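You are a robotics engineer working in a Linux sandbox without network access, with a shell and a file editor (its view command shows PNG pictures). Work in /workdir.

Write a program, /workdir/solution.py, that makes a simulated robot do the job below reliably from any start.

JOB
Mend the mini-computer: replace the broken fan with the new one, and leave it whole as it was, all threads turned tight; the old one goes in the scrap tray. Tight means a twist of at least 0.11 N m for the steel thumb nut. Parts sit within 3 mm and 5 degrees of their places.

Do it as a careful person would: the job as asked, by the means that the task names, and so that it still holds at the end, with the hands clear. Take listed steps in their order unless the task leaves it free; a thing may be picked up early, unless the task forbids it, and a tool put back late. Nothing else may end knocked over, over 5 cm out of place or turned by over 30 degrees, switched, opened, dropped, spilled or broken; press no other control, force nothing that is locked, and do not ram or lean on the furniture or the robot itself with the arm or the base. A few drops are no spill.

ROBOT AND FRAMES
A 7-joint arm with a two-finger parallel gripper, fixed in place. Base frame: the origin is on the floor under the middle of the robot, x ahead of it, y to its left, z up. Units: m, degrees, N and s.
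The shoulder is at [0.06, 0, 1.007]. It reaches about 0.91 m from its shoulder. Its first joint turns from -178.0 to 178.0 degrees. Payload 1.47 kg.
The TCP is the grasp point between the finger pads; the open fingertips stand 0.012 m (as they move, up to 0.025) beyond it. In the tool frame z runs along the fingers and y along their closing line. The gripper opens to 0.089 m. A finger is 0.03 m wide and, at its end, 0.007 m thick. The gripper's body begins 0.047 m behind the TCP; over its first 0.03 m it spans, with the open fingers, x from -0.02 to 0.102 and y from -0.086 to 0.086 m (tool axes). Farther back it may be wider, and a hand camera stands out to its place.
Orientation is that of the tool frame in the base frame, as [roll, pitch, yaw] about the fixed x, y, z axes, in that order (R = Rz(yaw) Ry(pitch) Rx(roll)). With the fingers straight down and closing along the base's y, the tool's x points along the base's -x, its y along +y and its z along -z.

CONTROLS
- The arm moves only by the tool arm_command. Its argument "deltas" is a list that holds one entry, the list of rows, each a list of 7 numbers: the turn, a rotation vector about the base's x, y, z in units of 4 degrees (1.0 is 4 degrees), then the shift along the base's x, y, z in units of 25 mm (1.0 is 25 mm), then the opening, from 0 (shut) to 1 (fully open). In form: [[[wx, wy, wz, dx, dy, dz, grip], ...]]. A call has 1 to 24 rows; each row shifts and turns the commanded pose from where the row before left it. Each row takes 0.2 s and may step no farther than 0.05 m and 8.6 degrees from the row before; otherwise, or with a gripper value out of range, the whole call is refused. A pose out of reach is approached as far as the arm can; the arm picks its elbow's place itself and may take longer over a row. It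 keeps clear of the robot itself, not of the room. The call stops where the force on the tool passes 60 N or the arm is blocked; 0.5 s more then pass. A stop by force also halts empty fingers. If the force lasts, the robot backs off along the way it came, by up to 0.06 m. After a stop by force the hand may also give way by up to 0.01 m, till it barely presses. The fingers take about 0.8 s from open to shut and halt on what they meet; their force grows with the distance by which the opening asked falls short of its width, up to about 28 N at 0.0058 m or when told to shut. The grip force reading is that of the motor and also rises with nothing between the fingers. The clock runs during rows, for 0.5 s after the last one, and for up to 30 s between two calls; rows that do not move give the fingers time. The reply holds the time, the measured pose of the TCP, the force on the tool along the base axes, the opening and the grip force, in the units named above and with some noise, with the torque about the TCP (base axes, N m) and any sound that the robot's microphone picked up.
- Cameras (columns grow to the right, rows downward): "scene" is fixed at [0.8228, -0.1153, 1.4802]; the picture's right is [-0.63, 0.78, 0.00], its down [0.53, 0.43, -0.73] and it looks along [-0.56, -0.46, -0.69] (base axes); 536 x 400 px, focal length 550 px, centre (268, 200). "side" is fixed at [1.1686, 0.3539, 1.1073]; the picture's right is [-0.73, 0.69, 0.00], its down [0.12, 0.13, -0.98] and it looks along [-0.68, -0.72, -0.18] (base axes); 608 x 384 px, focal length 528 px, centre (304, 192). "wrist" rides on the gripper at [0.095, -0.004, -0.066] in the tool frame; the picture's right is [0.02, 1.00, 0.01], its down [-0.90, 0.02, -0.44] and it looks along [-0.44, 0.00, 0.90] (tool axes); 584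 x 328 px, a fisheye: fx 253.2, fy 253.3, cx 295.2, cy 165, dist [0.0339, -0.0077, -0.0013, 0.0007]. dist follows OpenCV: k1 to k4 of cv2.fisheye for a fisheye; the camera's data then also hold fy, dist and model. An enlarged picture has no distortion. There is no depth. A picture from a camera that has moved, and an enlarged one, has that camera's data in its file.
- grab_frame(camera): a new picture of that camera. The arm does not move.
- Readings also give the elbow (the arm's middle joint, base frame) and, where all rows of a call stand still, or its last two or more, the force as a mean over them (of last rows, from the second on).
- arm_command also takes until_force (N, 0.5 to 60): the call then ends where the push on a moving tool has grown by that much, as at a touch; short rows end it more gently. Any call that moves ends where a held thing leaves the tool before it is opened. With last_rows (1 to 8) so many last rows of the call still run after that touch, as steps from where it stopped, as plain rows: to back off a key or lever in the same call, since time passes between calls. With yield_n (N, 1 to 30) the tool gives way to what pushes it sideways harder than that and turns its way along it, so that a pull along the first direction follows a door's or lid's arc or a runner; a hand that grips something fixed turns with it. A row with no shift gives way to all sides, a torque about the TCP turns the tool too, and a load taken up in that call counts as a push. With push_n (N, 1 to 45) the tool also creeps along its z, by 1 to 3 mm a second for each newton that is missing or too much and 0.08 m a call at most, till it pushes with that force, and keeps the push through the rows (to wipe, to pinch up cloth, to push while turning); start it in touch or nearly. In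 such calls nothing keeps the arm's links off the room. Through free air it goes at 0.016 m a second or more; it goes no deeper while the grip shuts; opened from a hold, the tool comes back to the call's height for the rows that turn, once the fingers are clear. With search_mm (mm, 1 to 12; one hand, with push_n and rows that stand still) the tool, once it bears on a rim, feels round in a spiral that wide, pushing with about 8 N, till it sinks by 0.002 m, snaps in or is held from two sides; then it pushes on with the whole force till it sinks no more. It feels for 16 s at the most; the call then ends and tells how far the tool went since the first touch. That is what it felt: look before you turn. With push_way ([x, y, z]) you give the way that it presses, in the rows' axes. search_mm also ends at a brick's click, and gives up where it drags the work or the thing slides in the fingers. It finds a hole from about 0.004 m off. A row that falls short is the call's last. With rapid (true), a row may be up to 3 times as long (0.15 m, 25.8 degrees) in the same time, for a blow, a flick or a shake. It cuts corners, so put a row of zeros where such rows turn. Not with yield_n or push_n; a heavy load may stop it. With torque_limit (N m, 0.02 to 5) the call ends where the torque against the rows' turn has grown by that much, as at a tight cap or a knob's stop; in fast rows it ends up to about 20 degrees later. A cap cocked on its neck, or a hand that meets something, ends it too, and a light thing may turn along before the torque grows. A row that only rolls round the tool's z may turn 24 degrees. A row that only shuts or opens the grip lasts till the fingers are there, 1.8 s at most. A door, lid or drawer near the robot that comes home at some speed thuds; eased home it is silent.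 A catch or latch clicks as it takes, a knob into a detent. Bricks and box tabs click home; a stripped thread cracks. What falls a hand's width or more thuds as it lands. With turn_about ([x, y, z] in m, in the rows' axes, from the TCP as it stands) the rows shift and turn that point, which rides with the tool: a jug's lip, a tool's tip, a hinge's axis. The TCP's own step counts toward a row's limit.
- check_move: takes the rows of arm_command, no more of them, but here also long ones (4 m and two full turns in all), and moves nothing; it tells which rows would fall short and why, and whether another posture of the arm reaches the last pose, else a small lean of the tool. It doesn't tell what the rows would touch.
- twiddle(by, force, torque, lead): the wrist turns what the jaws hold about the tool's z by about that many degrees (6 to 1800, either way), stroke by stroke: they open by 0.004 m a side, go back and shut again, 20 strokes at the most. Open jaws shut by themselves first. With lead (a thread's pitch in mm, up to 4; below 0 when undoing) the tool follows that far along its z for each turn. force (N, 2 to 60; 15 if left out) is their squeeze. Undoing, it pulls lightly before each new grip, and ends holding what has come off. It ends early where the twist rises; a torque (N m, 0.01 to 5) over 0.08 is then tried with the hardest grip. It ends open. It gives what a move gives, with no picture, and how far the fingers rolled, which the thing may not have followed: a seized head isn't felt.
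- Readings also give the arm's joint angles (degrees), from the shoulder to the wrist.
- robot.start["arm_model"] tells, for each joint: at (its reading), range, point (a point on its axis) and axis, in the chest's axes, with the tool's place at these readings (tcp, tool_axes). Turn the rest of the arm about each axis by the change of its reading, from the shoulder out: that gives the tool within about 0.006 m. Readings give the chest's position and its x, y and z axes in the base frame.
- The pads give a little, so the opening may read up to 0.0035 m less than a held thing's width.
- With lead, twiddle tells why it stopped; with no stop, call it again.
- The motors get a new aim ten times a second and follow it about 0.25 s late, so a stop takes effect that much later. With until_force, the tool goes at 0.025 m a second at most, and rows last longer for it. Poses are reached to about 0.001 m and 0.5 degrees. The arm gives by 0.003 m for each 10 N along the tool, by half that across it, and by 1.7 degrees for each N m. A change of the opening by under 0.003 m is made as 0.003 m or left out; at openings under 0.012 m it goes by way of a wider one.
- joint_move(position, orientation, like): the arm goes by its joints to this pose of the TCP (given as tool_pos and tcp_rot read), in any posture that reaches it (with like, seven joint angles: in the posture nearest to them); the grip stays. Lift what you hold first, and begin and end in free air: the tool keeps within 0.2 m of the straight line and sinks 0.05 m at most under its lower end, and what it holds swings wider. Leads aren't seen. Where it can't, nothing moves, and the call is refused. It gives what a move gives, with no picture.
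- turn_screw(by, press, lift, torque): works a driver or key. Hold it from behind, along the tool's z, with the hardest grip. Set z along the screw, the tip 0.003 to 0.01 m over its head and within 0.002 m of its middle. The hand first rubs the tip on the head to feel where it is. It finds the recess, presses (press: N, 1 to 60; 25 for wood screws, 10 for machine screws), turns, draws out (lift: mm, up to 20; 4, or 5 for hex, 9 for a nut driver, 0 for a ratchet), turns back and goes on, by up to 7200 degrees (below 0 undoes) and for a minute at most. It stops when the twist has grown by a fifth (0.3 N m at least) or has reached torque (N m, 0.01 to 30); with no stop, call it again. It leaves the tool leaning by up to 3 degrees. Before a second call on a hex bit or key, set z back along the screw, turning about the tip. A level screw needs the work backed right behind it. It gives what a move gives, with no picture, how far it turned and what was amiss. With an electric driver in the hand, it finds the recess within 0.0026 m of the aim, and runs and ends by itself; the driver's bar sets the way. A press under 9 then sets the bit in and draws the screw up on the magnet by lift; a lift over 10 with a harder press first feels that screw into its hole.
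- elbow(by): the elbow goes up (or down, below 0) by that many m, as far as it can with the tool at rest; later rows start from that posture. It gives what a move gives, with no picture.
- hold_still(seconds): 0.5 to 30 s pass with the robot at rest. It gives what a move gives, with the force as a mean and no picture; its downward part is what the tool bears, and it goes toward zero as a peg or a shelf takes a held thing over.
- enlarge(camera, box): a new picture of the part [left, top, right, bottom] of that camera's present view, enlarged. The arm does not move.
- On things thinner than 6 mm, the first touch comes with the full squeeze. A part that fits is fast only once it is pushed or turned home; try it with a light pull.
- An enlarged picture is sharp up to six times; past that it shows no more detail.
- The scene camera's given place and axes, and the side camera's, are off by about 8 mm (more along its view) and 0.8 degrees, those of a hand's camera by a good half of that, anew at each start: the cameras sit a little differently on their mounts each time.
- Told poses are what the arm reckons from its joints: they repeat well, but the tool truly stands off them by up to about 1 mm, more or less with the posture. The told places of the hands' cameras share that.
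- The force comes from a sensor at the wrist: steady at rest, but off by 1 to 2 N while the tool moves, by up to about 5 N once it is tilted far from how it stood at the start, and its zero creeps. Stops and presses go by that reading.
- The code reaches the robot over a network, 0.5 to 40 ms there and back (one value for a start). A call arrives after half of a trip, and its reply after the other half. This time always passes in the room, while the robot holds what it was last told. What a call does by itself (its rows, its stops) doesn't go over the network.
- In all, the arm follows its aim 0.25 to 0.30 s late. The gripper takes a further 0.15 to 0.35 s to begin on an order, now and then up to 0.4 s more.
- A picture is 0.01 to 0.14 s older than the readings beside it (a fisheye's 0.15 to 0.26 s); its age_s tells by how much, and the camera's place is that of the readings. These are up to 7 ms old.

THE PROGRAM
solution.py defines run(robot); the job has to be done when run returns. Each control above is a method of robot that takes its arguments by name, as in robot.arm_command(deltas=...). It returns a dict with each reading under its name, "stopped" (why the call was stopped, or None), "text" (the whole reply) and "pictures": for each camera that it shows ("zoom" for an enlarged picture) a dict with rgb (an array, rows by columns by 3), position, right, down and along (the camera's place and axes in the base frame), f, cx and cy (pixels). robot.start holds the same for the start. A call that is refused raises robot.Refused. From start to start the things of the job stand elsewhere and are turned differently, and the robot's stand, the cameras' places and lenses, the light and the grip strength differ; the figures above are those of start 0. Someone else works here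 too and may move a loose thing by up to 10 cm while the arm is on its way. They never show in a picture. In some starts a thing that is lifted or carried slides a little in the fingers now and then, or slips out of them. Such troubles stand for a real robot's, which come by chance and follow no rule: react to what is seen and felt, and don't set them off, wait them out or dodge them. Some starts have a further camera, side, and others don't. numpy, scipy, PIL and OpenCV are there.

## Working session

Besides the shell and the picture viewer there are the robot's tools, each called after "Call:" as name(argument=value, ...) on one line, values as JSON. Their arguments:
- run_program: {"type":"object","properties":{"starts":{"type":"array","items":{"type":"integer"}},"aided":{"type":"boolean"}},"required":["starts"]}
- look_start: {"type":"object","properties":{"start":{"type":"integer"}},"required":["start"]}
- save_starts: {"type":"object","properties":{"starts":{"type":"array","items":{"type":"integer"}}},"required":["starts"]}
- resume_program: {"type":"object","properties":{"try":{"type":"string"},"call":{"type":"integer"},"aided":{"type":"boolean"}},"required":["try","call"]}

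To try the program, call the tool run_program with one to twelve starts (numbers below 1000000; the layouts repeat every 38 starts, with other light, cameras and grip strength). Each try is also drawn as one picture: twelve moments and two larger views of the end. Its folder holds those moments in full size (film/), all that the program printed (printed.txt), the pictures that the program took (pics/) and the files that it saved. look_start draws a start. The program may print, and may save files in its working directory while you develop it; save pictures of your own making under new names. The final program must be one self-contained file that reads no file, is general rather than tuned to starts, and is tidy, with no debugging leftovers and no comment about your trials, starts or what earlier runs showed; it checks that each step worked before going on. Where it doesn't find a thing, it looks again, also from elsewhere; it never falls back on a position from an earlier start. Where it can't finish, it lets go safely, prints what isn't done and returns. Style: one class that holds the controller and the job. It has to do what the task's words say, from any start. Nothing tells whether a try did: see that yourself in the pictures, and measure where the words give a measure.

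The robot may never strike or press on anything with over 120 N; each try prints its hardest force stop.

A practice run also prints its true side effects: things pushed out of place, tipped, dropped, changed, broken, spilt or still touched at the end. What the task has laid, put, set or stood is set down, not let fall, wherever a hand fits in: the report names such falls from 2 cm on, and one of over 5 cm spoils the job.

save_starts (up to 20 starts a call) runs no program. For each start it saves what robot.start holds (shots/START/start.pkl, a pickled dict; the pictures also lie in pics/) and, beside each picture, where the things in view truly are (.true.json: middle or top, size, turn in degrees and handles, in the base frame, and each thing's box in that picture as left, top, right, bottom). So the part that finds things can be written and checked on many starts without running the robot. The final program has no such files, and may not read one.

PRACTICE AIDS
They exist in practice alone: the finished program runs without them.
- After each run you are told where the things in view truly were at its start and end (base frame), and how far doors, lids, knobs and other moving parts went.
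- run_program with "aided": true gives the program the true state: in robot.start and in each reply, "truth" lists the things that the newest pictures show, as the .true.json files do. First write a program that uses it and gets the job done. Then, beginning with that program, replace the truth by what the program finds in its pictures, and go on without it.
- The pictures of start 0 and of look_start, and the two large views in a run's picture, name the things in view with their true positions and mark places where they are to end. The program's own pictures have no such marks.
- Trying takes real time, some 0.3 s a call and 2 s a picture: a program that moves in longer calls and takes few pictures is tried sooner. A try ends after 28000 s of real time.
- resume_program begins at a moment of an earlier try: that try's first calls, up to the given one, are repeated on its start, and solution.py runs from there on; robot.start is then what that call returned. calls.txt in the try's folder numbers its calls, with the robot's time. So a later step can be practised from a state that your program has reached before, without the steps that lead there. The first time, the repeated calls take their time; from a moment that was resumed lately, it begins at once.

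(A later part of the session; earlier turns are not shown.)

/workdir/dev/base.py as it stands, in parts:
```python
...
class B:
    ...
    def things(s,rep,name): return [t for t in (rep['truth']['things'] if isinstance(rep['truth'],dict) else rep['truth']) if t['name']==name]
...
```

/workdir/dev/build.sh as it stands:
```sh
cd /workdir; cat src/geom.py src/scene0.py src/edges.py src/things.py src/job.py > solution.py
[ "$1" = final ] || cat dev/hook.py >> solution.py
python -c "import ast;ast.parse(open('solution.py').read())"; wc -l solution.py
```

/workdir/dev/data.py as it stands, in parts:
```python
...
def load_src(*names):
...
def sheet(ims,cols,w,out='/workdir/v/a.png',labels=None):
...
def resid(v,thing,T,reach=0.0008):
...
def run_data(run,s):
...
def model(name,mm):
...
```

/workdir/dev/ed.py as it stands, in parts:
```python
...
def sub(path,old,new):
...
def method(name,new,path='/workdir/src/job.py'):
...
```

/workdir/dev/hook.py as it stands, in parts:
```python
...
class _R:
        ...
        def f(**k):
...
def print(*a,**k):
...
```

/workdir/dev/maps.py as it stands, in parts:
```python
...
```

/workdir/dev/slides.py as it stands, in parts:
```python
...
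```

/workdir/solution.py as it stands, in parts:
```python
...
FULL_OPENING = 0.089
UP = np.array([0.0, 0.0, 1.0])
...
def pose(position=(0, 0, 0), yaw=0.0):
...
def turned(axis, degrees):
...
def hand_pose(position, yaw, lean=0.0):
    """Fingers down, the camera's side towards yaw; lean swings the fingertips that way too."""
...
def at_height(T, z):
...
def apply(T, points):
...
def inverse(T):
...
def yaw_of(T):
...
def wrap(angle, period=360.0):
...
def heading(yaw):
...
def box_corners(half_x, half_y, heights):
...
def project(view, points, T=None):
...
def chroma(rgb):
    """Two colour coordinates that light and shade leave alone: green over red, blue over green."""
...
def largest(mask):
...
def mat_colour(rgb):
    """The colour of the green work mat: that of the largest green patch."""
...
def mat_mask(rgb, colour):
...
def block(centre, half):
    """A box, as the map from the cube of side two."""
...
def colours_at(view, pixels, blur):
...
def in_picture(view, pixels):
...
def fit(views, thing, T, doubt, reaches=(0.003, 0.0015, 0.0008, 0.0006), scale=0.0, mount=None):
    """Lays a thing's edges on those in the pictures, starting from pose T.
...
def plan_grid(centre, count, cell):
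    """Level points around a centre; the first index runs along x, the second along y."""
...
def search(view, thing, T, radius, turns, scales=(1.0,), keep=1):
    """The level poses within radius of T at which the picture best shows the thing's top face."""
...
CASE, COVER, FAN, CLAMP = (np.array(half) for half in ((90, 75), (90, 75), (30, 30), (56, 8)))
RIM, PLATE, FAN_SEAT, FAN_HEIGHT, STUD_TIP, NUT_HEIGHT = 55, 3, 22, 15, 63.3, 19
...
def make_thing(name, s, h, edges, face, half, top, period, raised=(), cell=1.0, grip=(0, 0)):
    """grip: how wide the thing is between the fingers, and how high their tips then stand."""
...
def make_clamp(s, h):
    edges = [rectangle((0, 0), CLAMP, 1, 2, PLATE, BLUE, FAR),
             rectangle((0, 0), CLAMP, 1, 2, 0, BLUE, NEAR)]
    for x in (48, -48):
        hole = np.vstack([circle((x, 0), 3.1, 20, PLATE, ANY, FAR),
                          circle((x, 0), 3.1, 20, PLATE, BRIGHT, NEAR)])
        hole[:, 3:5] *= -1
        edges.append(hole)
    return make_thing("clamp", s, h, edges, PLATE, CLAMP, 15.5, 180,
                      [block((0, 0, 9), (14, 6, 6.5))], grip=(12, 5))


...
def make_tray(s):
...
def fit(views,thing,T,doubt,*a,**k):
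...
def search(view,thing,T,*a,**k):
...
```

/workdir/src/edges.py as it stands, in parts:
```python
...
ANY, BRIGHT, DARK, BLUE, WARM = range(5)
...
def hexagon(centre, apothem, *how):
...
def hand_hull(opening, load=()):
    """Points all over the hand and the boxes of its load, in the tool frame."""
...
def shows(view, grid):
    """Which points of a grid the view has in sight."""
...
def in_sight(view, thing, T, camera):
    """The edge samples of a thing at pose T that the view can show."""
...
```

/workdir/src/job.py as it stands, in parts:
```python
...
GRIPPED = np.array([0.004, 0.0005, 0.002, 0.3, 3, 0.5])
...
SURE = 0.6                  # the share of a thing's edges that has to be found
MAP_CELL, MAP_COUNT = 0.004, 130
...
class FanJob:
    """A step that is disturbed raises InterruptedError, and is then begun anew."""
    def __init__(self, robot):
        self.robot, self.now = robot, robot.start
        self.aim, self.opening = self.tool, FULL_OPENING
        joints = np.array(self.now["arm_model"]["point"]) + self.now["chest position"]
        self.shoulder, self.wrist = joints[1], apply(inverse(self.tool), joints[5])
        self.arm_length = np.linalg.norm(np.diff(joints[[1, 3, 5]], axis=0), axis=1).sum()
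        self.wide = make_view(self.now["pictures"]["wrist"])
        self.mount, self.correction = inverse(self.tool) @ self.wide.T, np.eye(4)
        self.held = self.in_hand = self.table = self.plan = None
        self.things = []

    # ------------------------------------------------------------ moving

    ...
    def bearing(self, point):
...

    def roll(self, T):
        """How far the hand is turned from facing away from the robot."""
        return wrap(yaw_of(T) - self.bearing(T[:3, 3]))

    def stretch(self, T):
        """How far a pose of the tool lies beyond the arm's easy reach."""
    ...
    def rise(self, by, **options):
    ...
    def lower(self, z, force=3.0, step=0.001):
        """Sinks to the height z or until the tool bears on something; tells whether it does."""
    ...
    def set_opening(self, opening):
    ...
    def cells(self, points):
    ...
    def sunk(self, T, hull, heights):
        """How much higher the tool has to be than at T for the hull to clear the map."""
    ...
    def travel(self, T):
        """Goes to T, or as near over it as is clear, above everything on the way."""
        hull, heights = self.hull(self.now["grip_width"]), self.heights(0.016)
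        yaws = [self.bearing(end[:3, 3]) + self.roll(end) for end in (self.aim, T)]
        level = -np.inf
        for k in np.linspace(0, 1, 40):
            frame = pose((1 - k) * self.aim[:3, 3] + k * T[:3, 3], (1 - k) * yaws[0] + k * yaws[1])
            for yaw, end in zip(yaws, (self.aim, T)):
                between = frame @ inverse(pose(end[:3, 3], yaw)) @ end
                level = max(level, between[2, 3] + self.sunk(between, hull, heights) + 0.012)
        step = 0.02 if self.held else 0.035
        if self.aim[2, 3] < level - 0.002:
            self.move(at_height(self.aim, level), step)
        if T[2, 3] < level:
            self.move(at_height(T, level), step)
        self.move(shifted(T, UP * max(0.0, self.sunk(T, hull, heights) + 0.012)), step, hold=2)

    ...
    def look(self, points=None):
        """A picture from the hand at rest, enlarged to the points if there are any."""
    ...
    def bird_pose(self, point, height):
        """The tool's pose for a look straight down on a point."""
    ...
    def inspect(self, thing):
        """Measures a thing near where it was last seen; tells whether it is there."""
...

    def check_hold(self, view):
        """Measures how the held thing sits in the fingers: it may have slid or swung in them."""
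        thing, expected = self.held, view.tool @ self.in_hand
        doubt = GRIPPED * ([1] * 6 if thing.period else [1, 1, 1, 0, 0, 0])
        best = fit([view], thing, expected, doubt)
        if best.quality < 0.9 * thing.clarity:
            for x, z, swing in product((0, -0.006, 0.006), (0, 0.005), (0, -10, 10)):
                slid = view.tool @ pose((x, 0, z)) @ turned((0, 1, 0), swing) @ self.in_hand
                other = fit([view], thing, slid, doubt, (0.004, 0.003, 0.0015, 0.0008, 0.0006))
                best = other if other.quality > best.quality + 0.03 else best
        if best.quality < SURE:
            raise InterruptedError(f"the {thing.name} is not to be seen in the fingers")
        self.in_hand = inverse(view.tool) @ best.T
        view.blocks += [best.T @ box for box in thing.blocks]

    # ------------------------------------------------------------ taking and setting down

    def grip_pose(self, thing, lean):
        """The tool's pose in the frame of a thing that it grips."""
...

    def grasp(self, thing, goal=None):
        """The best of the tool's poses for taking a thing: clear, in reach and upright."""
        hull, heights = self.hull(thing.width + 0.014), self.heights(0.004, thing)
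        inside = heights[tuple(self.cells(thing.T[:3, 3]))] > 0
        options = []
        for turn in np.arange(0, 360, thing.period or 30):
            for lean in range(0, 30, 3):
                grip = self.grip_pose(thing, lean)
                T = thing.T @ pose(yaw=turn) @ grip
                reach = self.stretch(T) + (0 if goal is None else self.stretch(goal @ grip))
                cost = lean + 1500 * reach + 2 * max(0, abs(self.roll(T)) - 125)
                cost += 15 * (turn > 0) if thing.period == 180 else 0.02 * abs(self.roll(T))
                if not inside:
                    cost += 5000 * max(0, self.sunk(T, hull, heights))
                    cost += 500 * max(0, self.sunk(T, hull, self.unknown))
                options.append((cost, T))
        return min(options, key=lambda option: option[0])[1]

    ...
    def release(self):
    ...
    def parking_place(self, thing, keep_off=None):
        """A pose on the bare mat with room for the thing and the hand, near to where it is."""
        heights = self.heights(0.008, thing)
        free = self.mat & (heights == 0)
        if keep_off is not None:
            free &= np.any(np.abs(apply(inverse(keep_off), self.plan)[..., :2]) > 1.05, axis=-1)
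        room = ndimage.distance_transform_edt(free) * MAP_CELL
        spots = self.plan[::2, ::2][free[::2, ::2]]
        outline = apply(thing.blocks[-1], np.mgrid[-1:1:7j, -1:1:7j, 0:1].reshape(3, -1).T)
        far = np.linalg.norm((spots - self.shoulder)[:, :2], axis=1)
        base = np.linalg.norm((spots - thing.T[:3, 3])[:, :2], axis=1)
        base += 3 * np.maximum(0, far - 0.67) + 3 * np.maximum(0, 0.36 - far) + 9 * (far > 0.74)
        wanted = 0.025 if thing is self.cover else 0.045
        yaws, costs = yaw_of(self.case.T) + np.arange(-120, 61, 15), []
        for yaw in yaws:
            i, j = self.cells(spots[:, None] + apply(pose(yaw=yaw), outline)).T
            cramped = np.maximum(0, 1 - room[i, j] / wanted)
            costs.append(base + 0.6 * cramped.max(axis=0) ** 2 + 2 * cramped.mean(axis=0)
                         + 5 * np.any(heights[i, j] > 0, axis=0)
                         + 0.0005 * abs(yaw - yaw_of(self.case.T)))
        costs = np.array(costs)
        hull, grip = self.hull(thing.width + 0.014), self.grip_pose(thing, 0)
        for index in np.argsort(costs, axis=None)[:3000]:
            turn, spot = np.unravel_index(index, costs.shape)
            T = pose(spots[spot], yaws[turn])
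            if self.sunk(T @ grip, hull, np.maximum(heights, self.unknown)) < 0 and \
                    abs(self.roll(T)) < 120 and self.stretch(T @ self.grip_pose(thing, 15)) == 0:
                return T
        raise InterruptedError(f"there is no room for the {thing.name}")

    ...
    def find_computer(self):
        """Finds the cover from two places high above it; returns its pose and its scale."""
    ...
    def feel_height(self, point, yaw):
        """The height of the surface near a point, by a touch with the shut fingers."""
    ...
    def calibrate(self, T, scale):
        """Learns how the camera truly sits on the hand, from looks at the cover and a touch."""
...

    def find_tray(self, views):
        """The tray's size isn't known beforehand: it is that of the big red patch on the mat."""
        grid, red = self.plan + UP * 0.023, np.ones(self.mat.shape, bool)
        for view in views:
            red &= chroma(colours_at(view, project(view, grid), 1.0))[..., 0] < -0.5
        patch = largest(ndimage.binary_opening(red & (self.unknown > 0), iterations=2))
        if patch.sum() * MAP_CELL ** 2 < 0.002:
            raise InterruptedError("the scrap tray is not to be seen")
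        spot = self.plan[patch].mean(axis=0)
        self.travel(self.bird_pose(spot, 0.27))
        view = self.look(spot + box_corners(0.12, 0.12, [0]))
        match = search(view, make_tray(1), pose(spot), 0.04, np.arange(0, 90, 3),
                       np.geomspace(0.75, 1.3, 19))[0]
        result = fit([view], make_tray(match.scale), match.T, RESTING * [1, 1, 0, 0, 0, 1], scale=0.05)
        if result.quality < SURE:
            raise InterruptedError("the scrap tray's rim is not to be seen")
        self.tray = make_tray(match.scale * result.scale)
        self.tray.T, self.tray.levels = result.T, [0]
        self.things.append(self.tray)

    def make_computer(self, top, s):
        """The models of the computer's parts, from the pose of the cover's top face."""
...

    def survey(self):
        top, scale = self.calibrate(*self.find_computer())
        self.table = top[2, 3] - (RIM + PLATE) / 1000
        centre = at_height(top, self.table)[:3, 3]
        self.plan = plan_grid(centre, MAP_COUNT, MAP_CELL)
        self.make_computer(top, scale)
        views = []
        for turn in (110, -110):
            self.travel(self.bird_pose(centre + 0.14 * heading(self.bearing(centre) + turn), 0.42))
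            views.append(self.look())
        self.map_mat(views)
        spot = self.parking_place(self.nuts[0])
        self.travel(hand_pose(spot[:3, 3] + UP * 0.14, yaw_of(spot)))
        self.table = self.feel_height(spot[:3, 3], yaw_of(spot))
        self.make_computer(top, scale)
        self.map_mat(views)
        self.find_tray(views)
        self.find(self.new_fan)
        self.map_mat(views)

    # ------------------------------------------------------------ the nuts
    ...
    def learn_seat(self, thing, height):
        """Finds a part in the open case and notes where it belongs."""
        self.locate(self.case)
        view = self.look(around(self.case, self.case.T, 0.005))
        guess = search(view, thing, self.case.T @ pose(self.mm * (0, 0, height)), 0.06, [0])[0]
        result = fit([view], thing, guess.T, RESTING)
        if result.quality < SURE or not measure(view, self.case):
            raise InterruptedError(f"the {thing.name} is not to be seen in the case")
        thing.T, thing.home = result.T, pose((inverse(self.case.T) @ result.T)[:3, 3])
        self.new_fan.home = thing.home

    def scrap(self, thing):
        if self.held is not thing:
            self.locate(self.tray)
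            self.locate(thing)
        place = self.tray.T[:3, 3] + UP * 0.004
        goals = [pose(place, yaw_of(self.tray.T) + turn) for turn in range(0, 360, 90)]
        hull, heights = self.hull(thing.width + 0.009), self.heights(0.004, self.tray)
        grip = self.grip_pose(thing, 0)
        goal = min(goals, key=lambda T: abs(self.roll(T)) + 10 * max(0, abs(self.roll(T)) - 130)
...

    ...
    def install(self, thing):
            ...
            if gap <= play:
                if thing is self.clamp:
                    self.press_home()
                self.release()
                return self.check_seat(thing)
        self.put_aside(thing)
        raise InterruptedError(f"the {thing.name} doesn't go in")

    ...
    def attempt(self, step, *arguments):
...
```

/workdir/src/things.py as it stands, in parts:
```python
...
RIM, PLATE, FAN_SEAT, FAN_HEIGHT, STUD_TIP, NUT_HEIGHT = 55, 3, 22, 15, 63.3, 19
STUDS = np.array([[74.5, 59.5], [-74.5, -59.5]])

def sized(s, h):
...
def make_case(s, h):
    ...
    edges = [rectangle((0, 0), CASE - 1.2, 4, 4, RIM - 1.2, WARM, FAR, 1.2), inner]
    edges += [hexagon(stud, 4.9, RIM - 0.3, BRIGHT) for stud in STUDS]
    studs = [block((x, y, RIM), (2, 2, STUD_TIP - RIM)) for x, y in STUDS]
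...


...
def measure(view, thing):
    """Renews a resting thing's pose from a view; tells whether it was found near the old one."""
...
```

View /workdir/v/a.png

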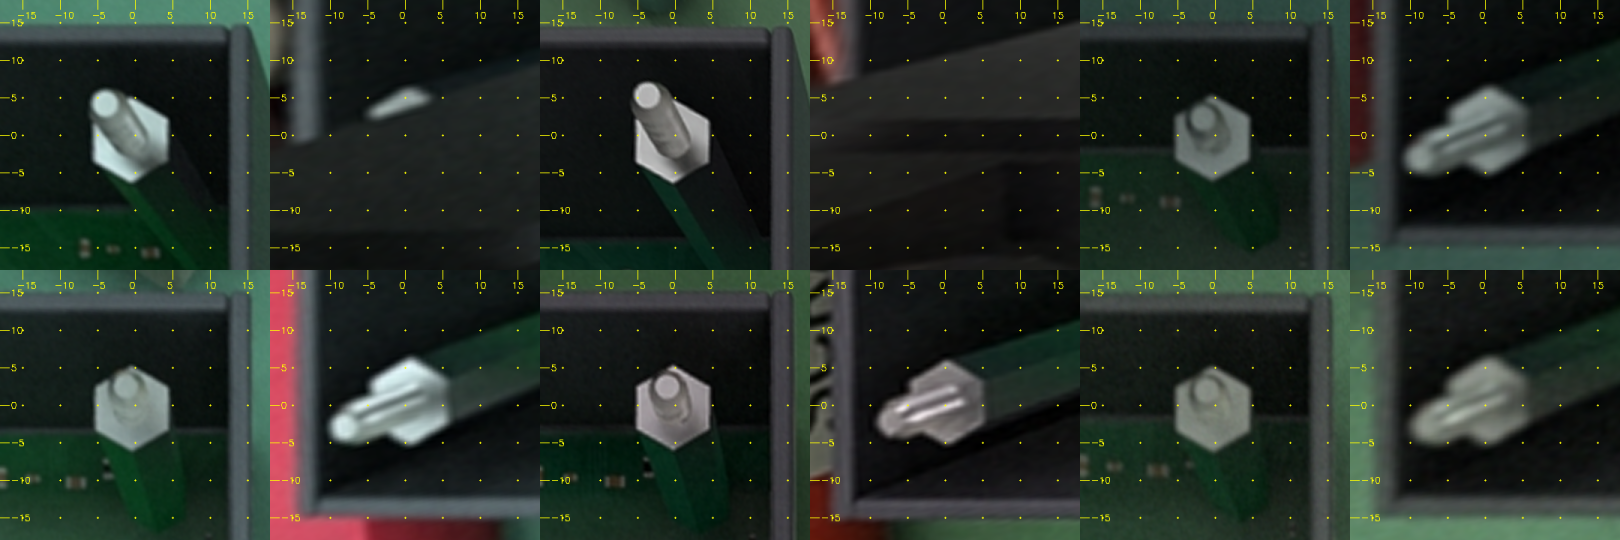

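```bash
cd /workdir && python - <<'EOF'
exec(open('/workdir/dev/ed.py').read())
sub(TH,'[[74.5, 59.5], [-74.5, -59.5]]','[[74, 59], [-74, -59]]')
sub(TH,'hexagon(stud, 4.9, RIM - 0.3','hexagon(stud, 5, RIM - 0.3')
EOF
cat > dev/t1.py <<'EOF'
exec(open('/workdir/dev/data.py').read())
RESTING = np.array([0.005, 0.005, 0.0005, 0, 0, 5]); SURE=0.5
ims=[];R=[]
for run,s,k in (('018',7,5),('013',1,5),('013',0,7),('018',2,0),('018',7,0),('018',6,0),('018',3,2)):
    D=run_data(run,s); f=[f for f in D['fits'] if f['name']=='case'][k]
    v=D['view'](*f['views'][0]); mm=f['mm']; th=model('case',mm); th.T=f['T']; measure(v,th)
    G=lambda sh:np.where(np.abs(sh[:,2]/mm[2]-54.7)<.01,np.where(sh[:,0]>0,0,1),np.where(sh[:,6]==WARM,np.where(np.abs(sh[:,3])>.5,np.where(sh[:,3]>0,5,2),3),4))
    al=G(in_sight(v,th,th.T,v.T)); sh,e=resid(v,th,th.T,0.0015); g=G(sh)
    print(s,k,'z%.1f'%((th.T[2,3]-D['plan0'][2])*1000),*['%s %d/%d %.2f'%(['hexN','hexF','far','side','inner','near'][i],(np.abs(e[g==i])<0.35).sum(),(al==i).sum(),np.median(e[g==i])) for i in range(6) if (g==i).any()])
EOF
python dev/t1.py 2>&1 | grep -v -i warn
```

```text
7 5 z0.2 hexN 25/25 -0.06 hexF 9/10 0.17 far 0/29 -1.05 side 46/46 0.01 inner 20/23 -0.06
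1 5 z0.5 hexN 25/25 -0.07 far 1/29 -0.78 side 46/49 0.03 inner 17/23 0.02
0 7 z0.3 hexN 24/24 -0.10 hexF 7/7 0.22 far 11/27 0.13 side 49/49 -0.01 inner 20/23 -0.11
2 0 z0.3 hexN 27/27 -0.05 hexF 23/25 0.04 far 5/35 0.00 side 80/84 -0.01 inner 12/23 -0.18
7 0 z0.3 hexN 26/26 -0.05 hexF 24/24 0.06 far 14/35 -0.06 side 77/84 -0.00 inner 12/23 -0.01
6 0 z0.1 hexN 26/26 -0.11 hexF 21/25 -0.02 far 20/35 0.11 side 55/84 -0.24 inner 18/23 -0.10
3 2 z0.6 hexN 28/28 -0.02 hexF 18/25 0.08 far 16/35 0.10 side 84/84 -0.03 inner 14/23 -0.17
```

```bash
cd /workdir && python - <<'EOF'
exec(open('/workdir/dev/ed.py').read())
method('heights','''
    def heights(self, margin, without=None, hollow=False):
        """A map of how high the known things stand over the table, as solids or as open boxes."""
        heights = np.zeros(self.plan.shape[:2], np.float32)
        boxes = [apply(thing.T @ box, box_corners(1, 1, [-1, 1])) for thing in self.things
                 if thing.T is not None and thing is not self.held and thing is not without
                 for box in (thing.hollow if hollow and thing.hollow else thing.blocks)]
        for corners in sorted(boxes, key=lambda corners: corners[:, 2].max()):
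            outline = cv2.convexHull(np.ascontiguousarray(self.cells(corners)[:, ::-1]))
            cv2.fillConvexPoly(heights, outline, float(corners[:, 2].max() - self.table))
        size = 2 * round(margin / MAP_CELL) + 1
        return cv2.dilate(heights, cv2.getStructuringElement(cv2.MORPH_ELLIPSE, (size, size)))
''')
method('hull','')
sub(J,'''        hull, heights = self.hull(self.now["grip_width"]), self.heights(0.016)
''','''        load = [self.in_hand @ self.held.blocks[-1]] if self.held else []
        hull = hand_hull(self.now["grip_width"], load)
        heights = np.maximum(self.heights(0.016), self.unknown)
''')
sub(J,'''        self.things = []

''','''        self.things, self.unknown = [], 0.0

''')
method('find','''
    def sweep(self, spot=None):
        """Yields places and pictures of them from high above, till all of the mat was seen."""
        unseen = ndimage.binary_fill_holes(self.mat) & (self.distance(self.plan) < 0.85)
        self.set_opening(FULL_OPENING)
        for _ in range(9):
            if spot is None:
                density = cv2.GaussianBlur(unseen.astype(np.float32), (0, 0), 0.06 / MAP_CELL)
                if density.max() < 0.02:
                    return
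                spot = self.plan[np.unravel_index(density.argmax(), density.shape)]
            self.travel(self.bird_pose(spot - 0.04 * heading(self.bearing(spot)), 0.33))
            view = self.look(spot + box_corners(0.17, 0.17, [0]))
            yield spot, view
            near = np.abs(self.plan - spot).max(axis=-1) < 0.21
            unseen &= ~(near & ndimage.binary_erosion(shows(view, self.plan), iterations=6))
            spot = None

    def find(self, thing):
        """Looks for a thing where it was last seen, and then all over the mat."""
        last = thing.T
        turns = np.arange(0, thing.period or 1, np.degrees(0.003 / np.hypot(*thing.half)))
        twins = [other.T[:3, 3] for other in self.things
                 if other.name == thing.name and other is not thing]
        for spot, view in self.sweep(None if last is None else at_height(last, self.table)[:3, 3]):
            guesses = [guess for level in thing.levels for guess in search(
                view, thing, pose(spot + UP * level), 0.22, turns, keep=3)
                if all(np.linalg.norm((guess.T[:3, 3] - twin)[:2]) > 0.015 for twin in twins)]
            for guess in sorted(guesses, key=lambda guess: -guess.score)[:3]:
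                if guess.score > 0.55:
                    thing.T = fit([view], thing, guess.T, RESTING).T
                    if last is not None and thing.period:
                        turn = yaw_of(last) - yaw_of(thing.T)
                        thing.T = thing.T @ pose(yaw=turn - wrap(turn, thing.period))
                    if self.inspect(thing):
                        return
                    thing.T = last
        raise InterruptedError(f"the {thing.name} is not to be seen")
''')
sub(J,'''    def roll(self, T):''','''    def distance(self, points):
        return np.linalg.norm((points - self.shoulder)[..., :2], axis=-1)

    def roll(self, T):''')
method('check_hold','''
    def check_hold(self, view):
        """Measures how the held thing sits in the fingers: it may have slid or swung in them."""
        thing, best = self.held, None
        doubt = GRIPPED * ([1] * 6 if thing.period else [1, 1, 1, 0, 0, 0])
        for swing, x in product((0, -10, 10), (0, -0.005, 0.005)):
            for z in (0, 0.003, 0.006, 0.009):
                slid = view.tool @ pose((x, 0, z)) @ turned((0, 1, 0), swing) @ self.in_hand
                result = fit([view], thing, slid, doubt)
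                if best is None or result.quality > best.quality + 0.02:
                    best = result
            if best.quality > 0.95 * thing.clarity:
                break
        if best.quality < SURE:
            raise InterruptedError(f"the {thing.name} is not to be seen in the fingers")
        self.in_hand = inverse(view.tool) @ best.T
        view.blocks += [best.T @ box for box in thing.blocks]
''')
method('grasp','''
    def grasp(self, thing, goal=None):
        """The best of the tool's poses for taking a thing: clear, in reach and upright."""
        hull, heights = hand_hull(thing.width + 0.014), self.heights(0.004, thing, hollow=True)
        options = []
        for turn, lean in product(range(0, 360, thing.period or 30), range(0, 30, 3)):
            grip = self.grip_pose(thing, lean)
            T = thing.T @ pose(yaw=turn) @ grip
            reach = self.stretch(T) + (0 if goal is None else self.stretch(goal @ grip))
            cost = lean + 1500 * reach + 2 * max(0, abs(self.roll(T)) - 125)
            cost += 15 * (turn > 0) if thing.period == 180 else 0.02 * abs(self.roll(T))
            cost += 20000 * max(0, self.sunk(T, hull, heights))
            cost += 500 * max(0, self.sunk(T, hull, self.unknown))
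            options.append((cost, T))
        return min(options, key=lambda option: option[0])[1]
''')
sub(J,'far = np.linalg.norm((spots - self.shoulder)[:, :2], axis=1)','far = self.distance(spots)')
sub(J,'hull, grip = self.hull(thing.width + 0.014)','hull, grip = hand_hull(thing.width + 0.014)')
sub(J,'hull, heights = self.hull(thing.width + 0.009), self.heights(0.004, self.tray)','hull, heights = hand_hull(thing.width + 0.009), self.heights(0.004, self.tray)')
method('map_mat','''
    def map_mat(self):
        """Maps the bare mat, and takes whatever else stands on it to rise steeply from it."""
        self.plan[..., 2] = self.table
        mat = np.zeros(self.plan.shape[:2], bool)
        for view in self.overviews:
            colour, pixels = mat_colour(view.rgb), project(view, self.plan)
            if colour is not None:
                mat |= mat_mask(colours_at(view, pixels, 1.0), colour) & in_picture(view, pixels)
        self.mat = largest(ndimage.binary_opening(mat, iterations=2) | (self.heights(0.016) > 0))
        outline = cv2.convexHull(cv2.findNonZero(self.mat.astype(np.uint8)))
        inside = cv2.fillConvexPoly(np.zeros(mat.shape, np.uint8), outline, 1)
        depth = ndimage.distance_transform_edt(~self.mat) * MAP_CELL
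        self.unknown = np.clip(2 * depth - 0.01, 0, 0.26) * inside
''')
method('find_tray','''
    def find_tray(self):
        """The tray is the big red thing on the mat; its size is measured from right above it."""
        grid, red = self.plan + UP * 0.023, np.zeros(self.mat.shape, bool)
        for view in self.overviews:
            tint = chroma(colours_at(view, project(view, grid), 1.0))[..., 0]
            red |= (tint < -0.45) & shows(view, grid)
        patch = largest(ndimage.binary_opening(red & (self.unknown > 0), iterations=3))
        for spot, view in self.sweep(self.plan[patch].mean(axis=0) if patch.any() else None):
            match = search(view, make_tray(1), pose(spot), 0.15, np.arange(0, 90, 3),
                           np.geomspace(0.75, 1.3, 19))[0]
            result = fit([view], make_tray(match.scale), match.T, RESTING * [1, 1, 0, 0, 0, 1],
                         scale=0.05)
            floor = colours_at(view, project(view, plan_grid(result.T[:3, 3], 3, 0.01)), 1.0)
            if result.quality >= SURE and np.median(chroma(floor)[..., 0]) < -0.3:
                self.tray = make_tray(match.scale * result.scale)
                self.tray.T, self.tray.levels = result.T, [0]
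                self.things.append(self.tray)
                return
        raise InterruptedError("the scrap tray is not to be seen")
''')
method('survey','''
    def survey(self):
        top, scale = self.calibrate(*self.find_computer())
        self.table = top[2, 3] - (RIM + PLATE) / 1000
        centre = at_height(top, self.table)[:3, 3]
        self.plan, self.overviews = plan_grid(centre, MAP_COUNT, MAP_CELL), []
        self.make_computer(top, scale)
        for turn, apart in ((115, 0.16), (-90, 0.12), (-135, 0.28)):
            self.travel(self.bird_pose(centre + apart * heading(self.bearing(centre) + turn), 0.42))
            self.overviews.append(self.look())
        self.map_mat()
        spot = self.parking_place(self.nuts[0])
        self.travel(hand_pose(spot[:3, 3] + UP * 0.14, yaw_of(spot)))
        self.table = self.feel_height(spot[:3, 3], yaw_of(spot))
        self.make_computer(top, scale)
        self.map_mat()
        self.find_tray()
        self.find(self.new_fan)
        self.map_mat()
''')
sub(J,'''        self.new_fan.home = thing.home
''','''        if thing is self.clamp:
            self.case.hollow += [thing.home @ post for post in thing.posts]
        else:
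            self.new_fan.home = thing.home
''')
sub(TH,'''    return make_thing("clamp", s, h, edges, PLATE, CLAMP, 15.5, 180,
                      [block((0, 0, 9), (14, 6, 6.5))], grip=(12, 5))
''','''    clamp = make_thing("clamp", s, h, edges, PLATE, CLAMP, 15.5, 180,
                       [block((0, 0, 9), (14, 6, 6.5))], grip=(12, 5))
    clamp.posts = [sized(s, h) @ block((x, 0, 0), (5, 5, 7)) for x in (48, -48)]
    return clamp
''')
method('work','''
    def let_go(self):
        """Sets down whatever is still held, and takes the hand clear."""
        if self.held and not self.attempt(self.put_aside, self.held) and self.held:
            self.lower(self.table, step=0.002)
            self.release()
        self.set_opening(max(self.opening, self.now["grip_width"] + 0.009))
        self.rise(0.08, step=0.01)

    def steps(self):
        yield "finding the things", self.survey
        for nut in self.nuts:
            yield "taking off the nuts", self.remove_nut, nut
        yield "taking off the cover", self.put_aside, self.cover
        yield "finding the clamp", self.learn_seat, self.clamp, FAN_SEAT + FAN_HEIGHT
        yield "taking out the clamp", self.put_aside, self.clamp
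        yield "finding the broken fan", self.learn_seat, self.old_fan, FAN_SEAT
        yield "scrapping the broken fan", self.scrap, self.old_fan
        for part in (self.new_fan, self.clamp, self.cover):
            yield f"fitting the {part.name}", self.install, part
        for nut in self.nuts:
            yield "tightening the nuts", self.fasten, nut

    def work(self):
        undone = next((name for name, *step in self.steps() if not self.attempt(*step)), None)
        self.attempt(self.let_go)
        print(f"Not done: {undone}, and all that comes after it." if undone else "Done.")
''')
EOF
tail -8 src/job.py; sh dev/build.sh; python -m pyflakes solution.py 2>&1 | head
```

```text
    def work(self):
        undone = next((name for name, *step in self.steps() if not self.attempt(*step)), None)
        self.attempt(self.let_go)
        print(f"Not done: {undone}, and all that comes after it." if undone else "Done.")


def run(robot):
    FanJob(robot).work()
1431 solution.py
python3.13: No module named pyflakes
```

```bash
cd /workdir && cat > dev/mock.py <<'EOF'
exec(open('/workdir/dev/data.py').read()); load_src('job')
def mock(run,s):
    "a FanJob as it stood after the survey of that run"
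    D=run_data(run,s); j=FanJob(SimpleNamespace(start=pickle.load(open(f'/workdir/shots/{int(s)%38}/start.pkl','rb'))))
    p0=D['plan0']; j.table=p0[2]; j.plan=plan_grid(p0+[0.52,0.52,0],MAP_COUNT,MAP_CELL)
    j.overviews=[v for v in (D['view'](i['n']) for i in D['views'][:12]) if v.dist is not None]
    F=lambda n:[f for f in D['fits'] if f['name']==n and f['q']>0.6 and f['mm'] is not None]
    mm=F('cover')[0]['mm']; j.make_computer(at_height(F('cover')[0]['T'],j.table+58*mm[2]),mm[0]*1000)
    j.tray=make_tray(1); j.tray.T=F('scrap tray')[0]['T']; j.things.append(j.tray); j.new_fan.T=F('new fan')[0]['T']; j.map_mat()
    return j,D
def plan_picture(j):
    im=np.dstack([j.unknown*900,j.mat*90+0.,j.heights(0)*2500+(j.heights(0)>0)*80]).clip(0,255).astype(np.uint8)
    return cv2.resize(im,None,fx=2,fy=2,interpolation=0)
EOF
cat > dev/park.py <<'EOF'
exec(open('/workdir/dev/mock.py').read())
ims=[]
for a in sys.argv[1:]:
    j,D=mock(*a.split(':')); o=[]; t=time.time()
    try:
        for th in (*j.nuts,j.cover,j.clamp):
            k=None if th.period else j.parking_place(j.cover)@j.cover.blocks[-1]
            g=j.parking_place(th,k); o.append('%s d%.2f r%.2f'%(th.name,np.linalg.norm((g-th.T)[:2,3]),j.distance(g[:3,3]))); th.T=g
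    except InterruptedError as e: o.append(str(e))
    print(a,*o,'%.1fs'%(time.time()-t)); ims.append(plan_picture(j)[20:480,60:460])
sheet(ims,6,270,labels=sys.argv[1:])
EOF
python dev/park.py 018:16 018:17 018:31 018:7 018:9 018:2
```

```text
Traceback (most recent call last):
  File "/workdir/dev/park.py", line 8, in <module>
    g=j.parking_place(th,k); o.append('%s d%.2f r%.2f'%(th.name,np.linalg.norm((g-th.T)[:2,3]),j.distance(g[:3,3]))); th.T=g
  File "job", line 366, in parking_place
TypeError: 'NoneType' object is not subscriptable
```

View /workdir/v/a.png

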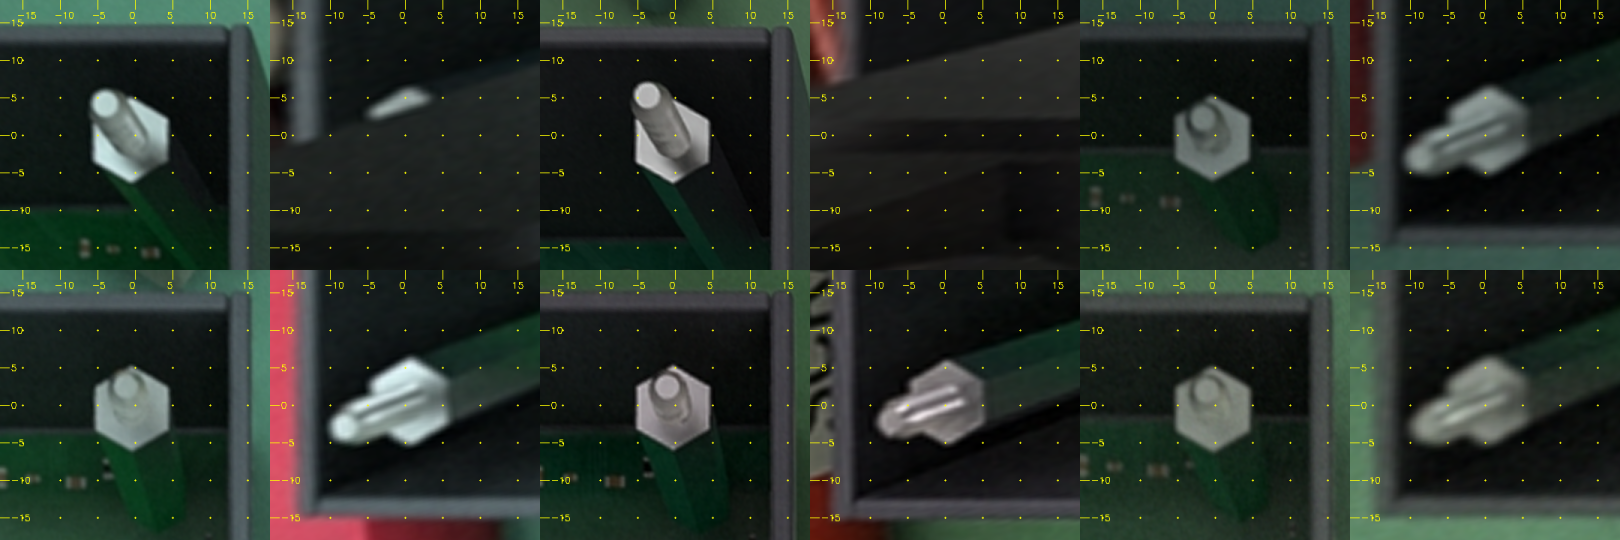

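```bash
cd /workdir && sed -i 's/o=\[\]; t=time.time()/o=[]; t=time.time(); j.clamp.T=j.case.T/' dev/park.py && python dev/park.py 018:16 018:17 018:31 018:7 018:9 018:2
```

```text
018:16 nut d0.17 r0.55 nut d0.20 r0.54 cover d0.18 r0.74 clamp d0.27 r0.53 0.6s
018:17 nut d0.11 r0.60 nut d0.15 r0.53 cover d0.24 r0.73 clamp d0.19 r0.50 0.7s
018:31 nut d0.11 r0.57 nut d0.19 r0.57 cover d0.23 r0.68 clamp d0.22 r0.50 0.6s
018:7 nut d0.22 r0.50 nut d0.19 r0.48 cover d0.34 r0.73 clamp d0.31 r0.51 0.6s
018:9 nut d0.08 r0.50 nut d0.08 r0.66 cover d0.22 r0.67 clamp d0.18 r0.52 1.0s
018:2 nut d0.08 r0.58 nut d0.19 r0.53 cover d0.23 r0.69 clamp d0.31 r0.47 0.6s
```

View /workdir/v/a.png

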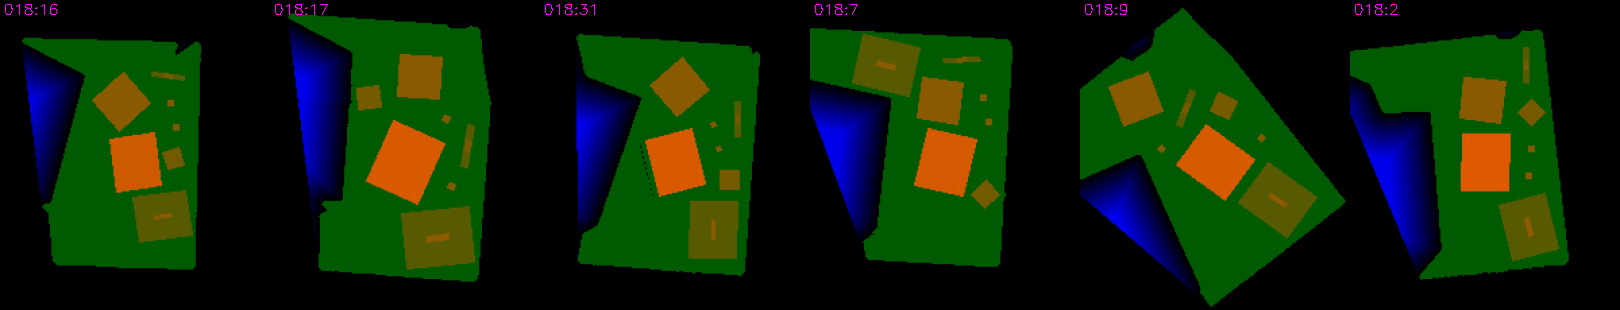

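```bash
cd /workdir; sh dev/build.sh
```

```text
1431 solution.py
```

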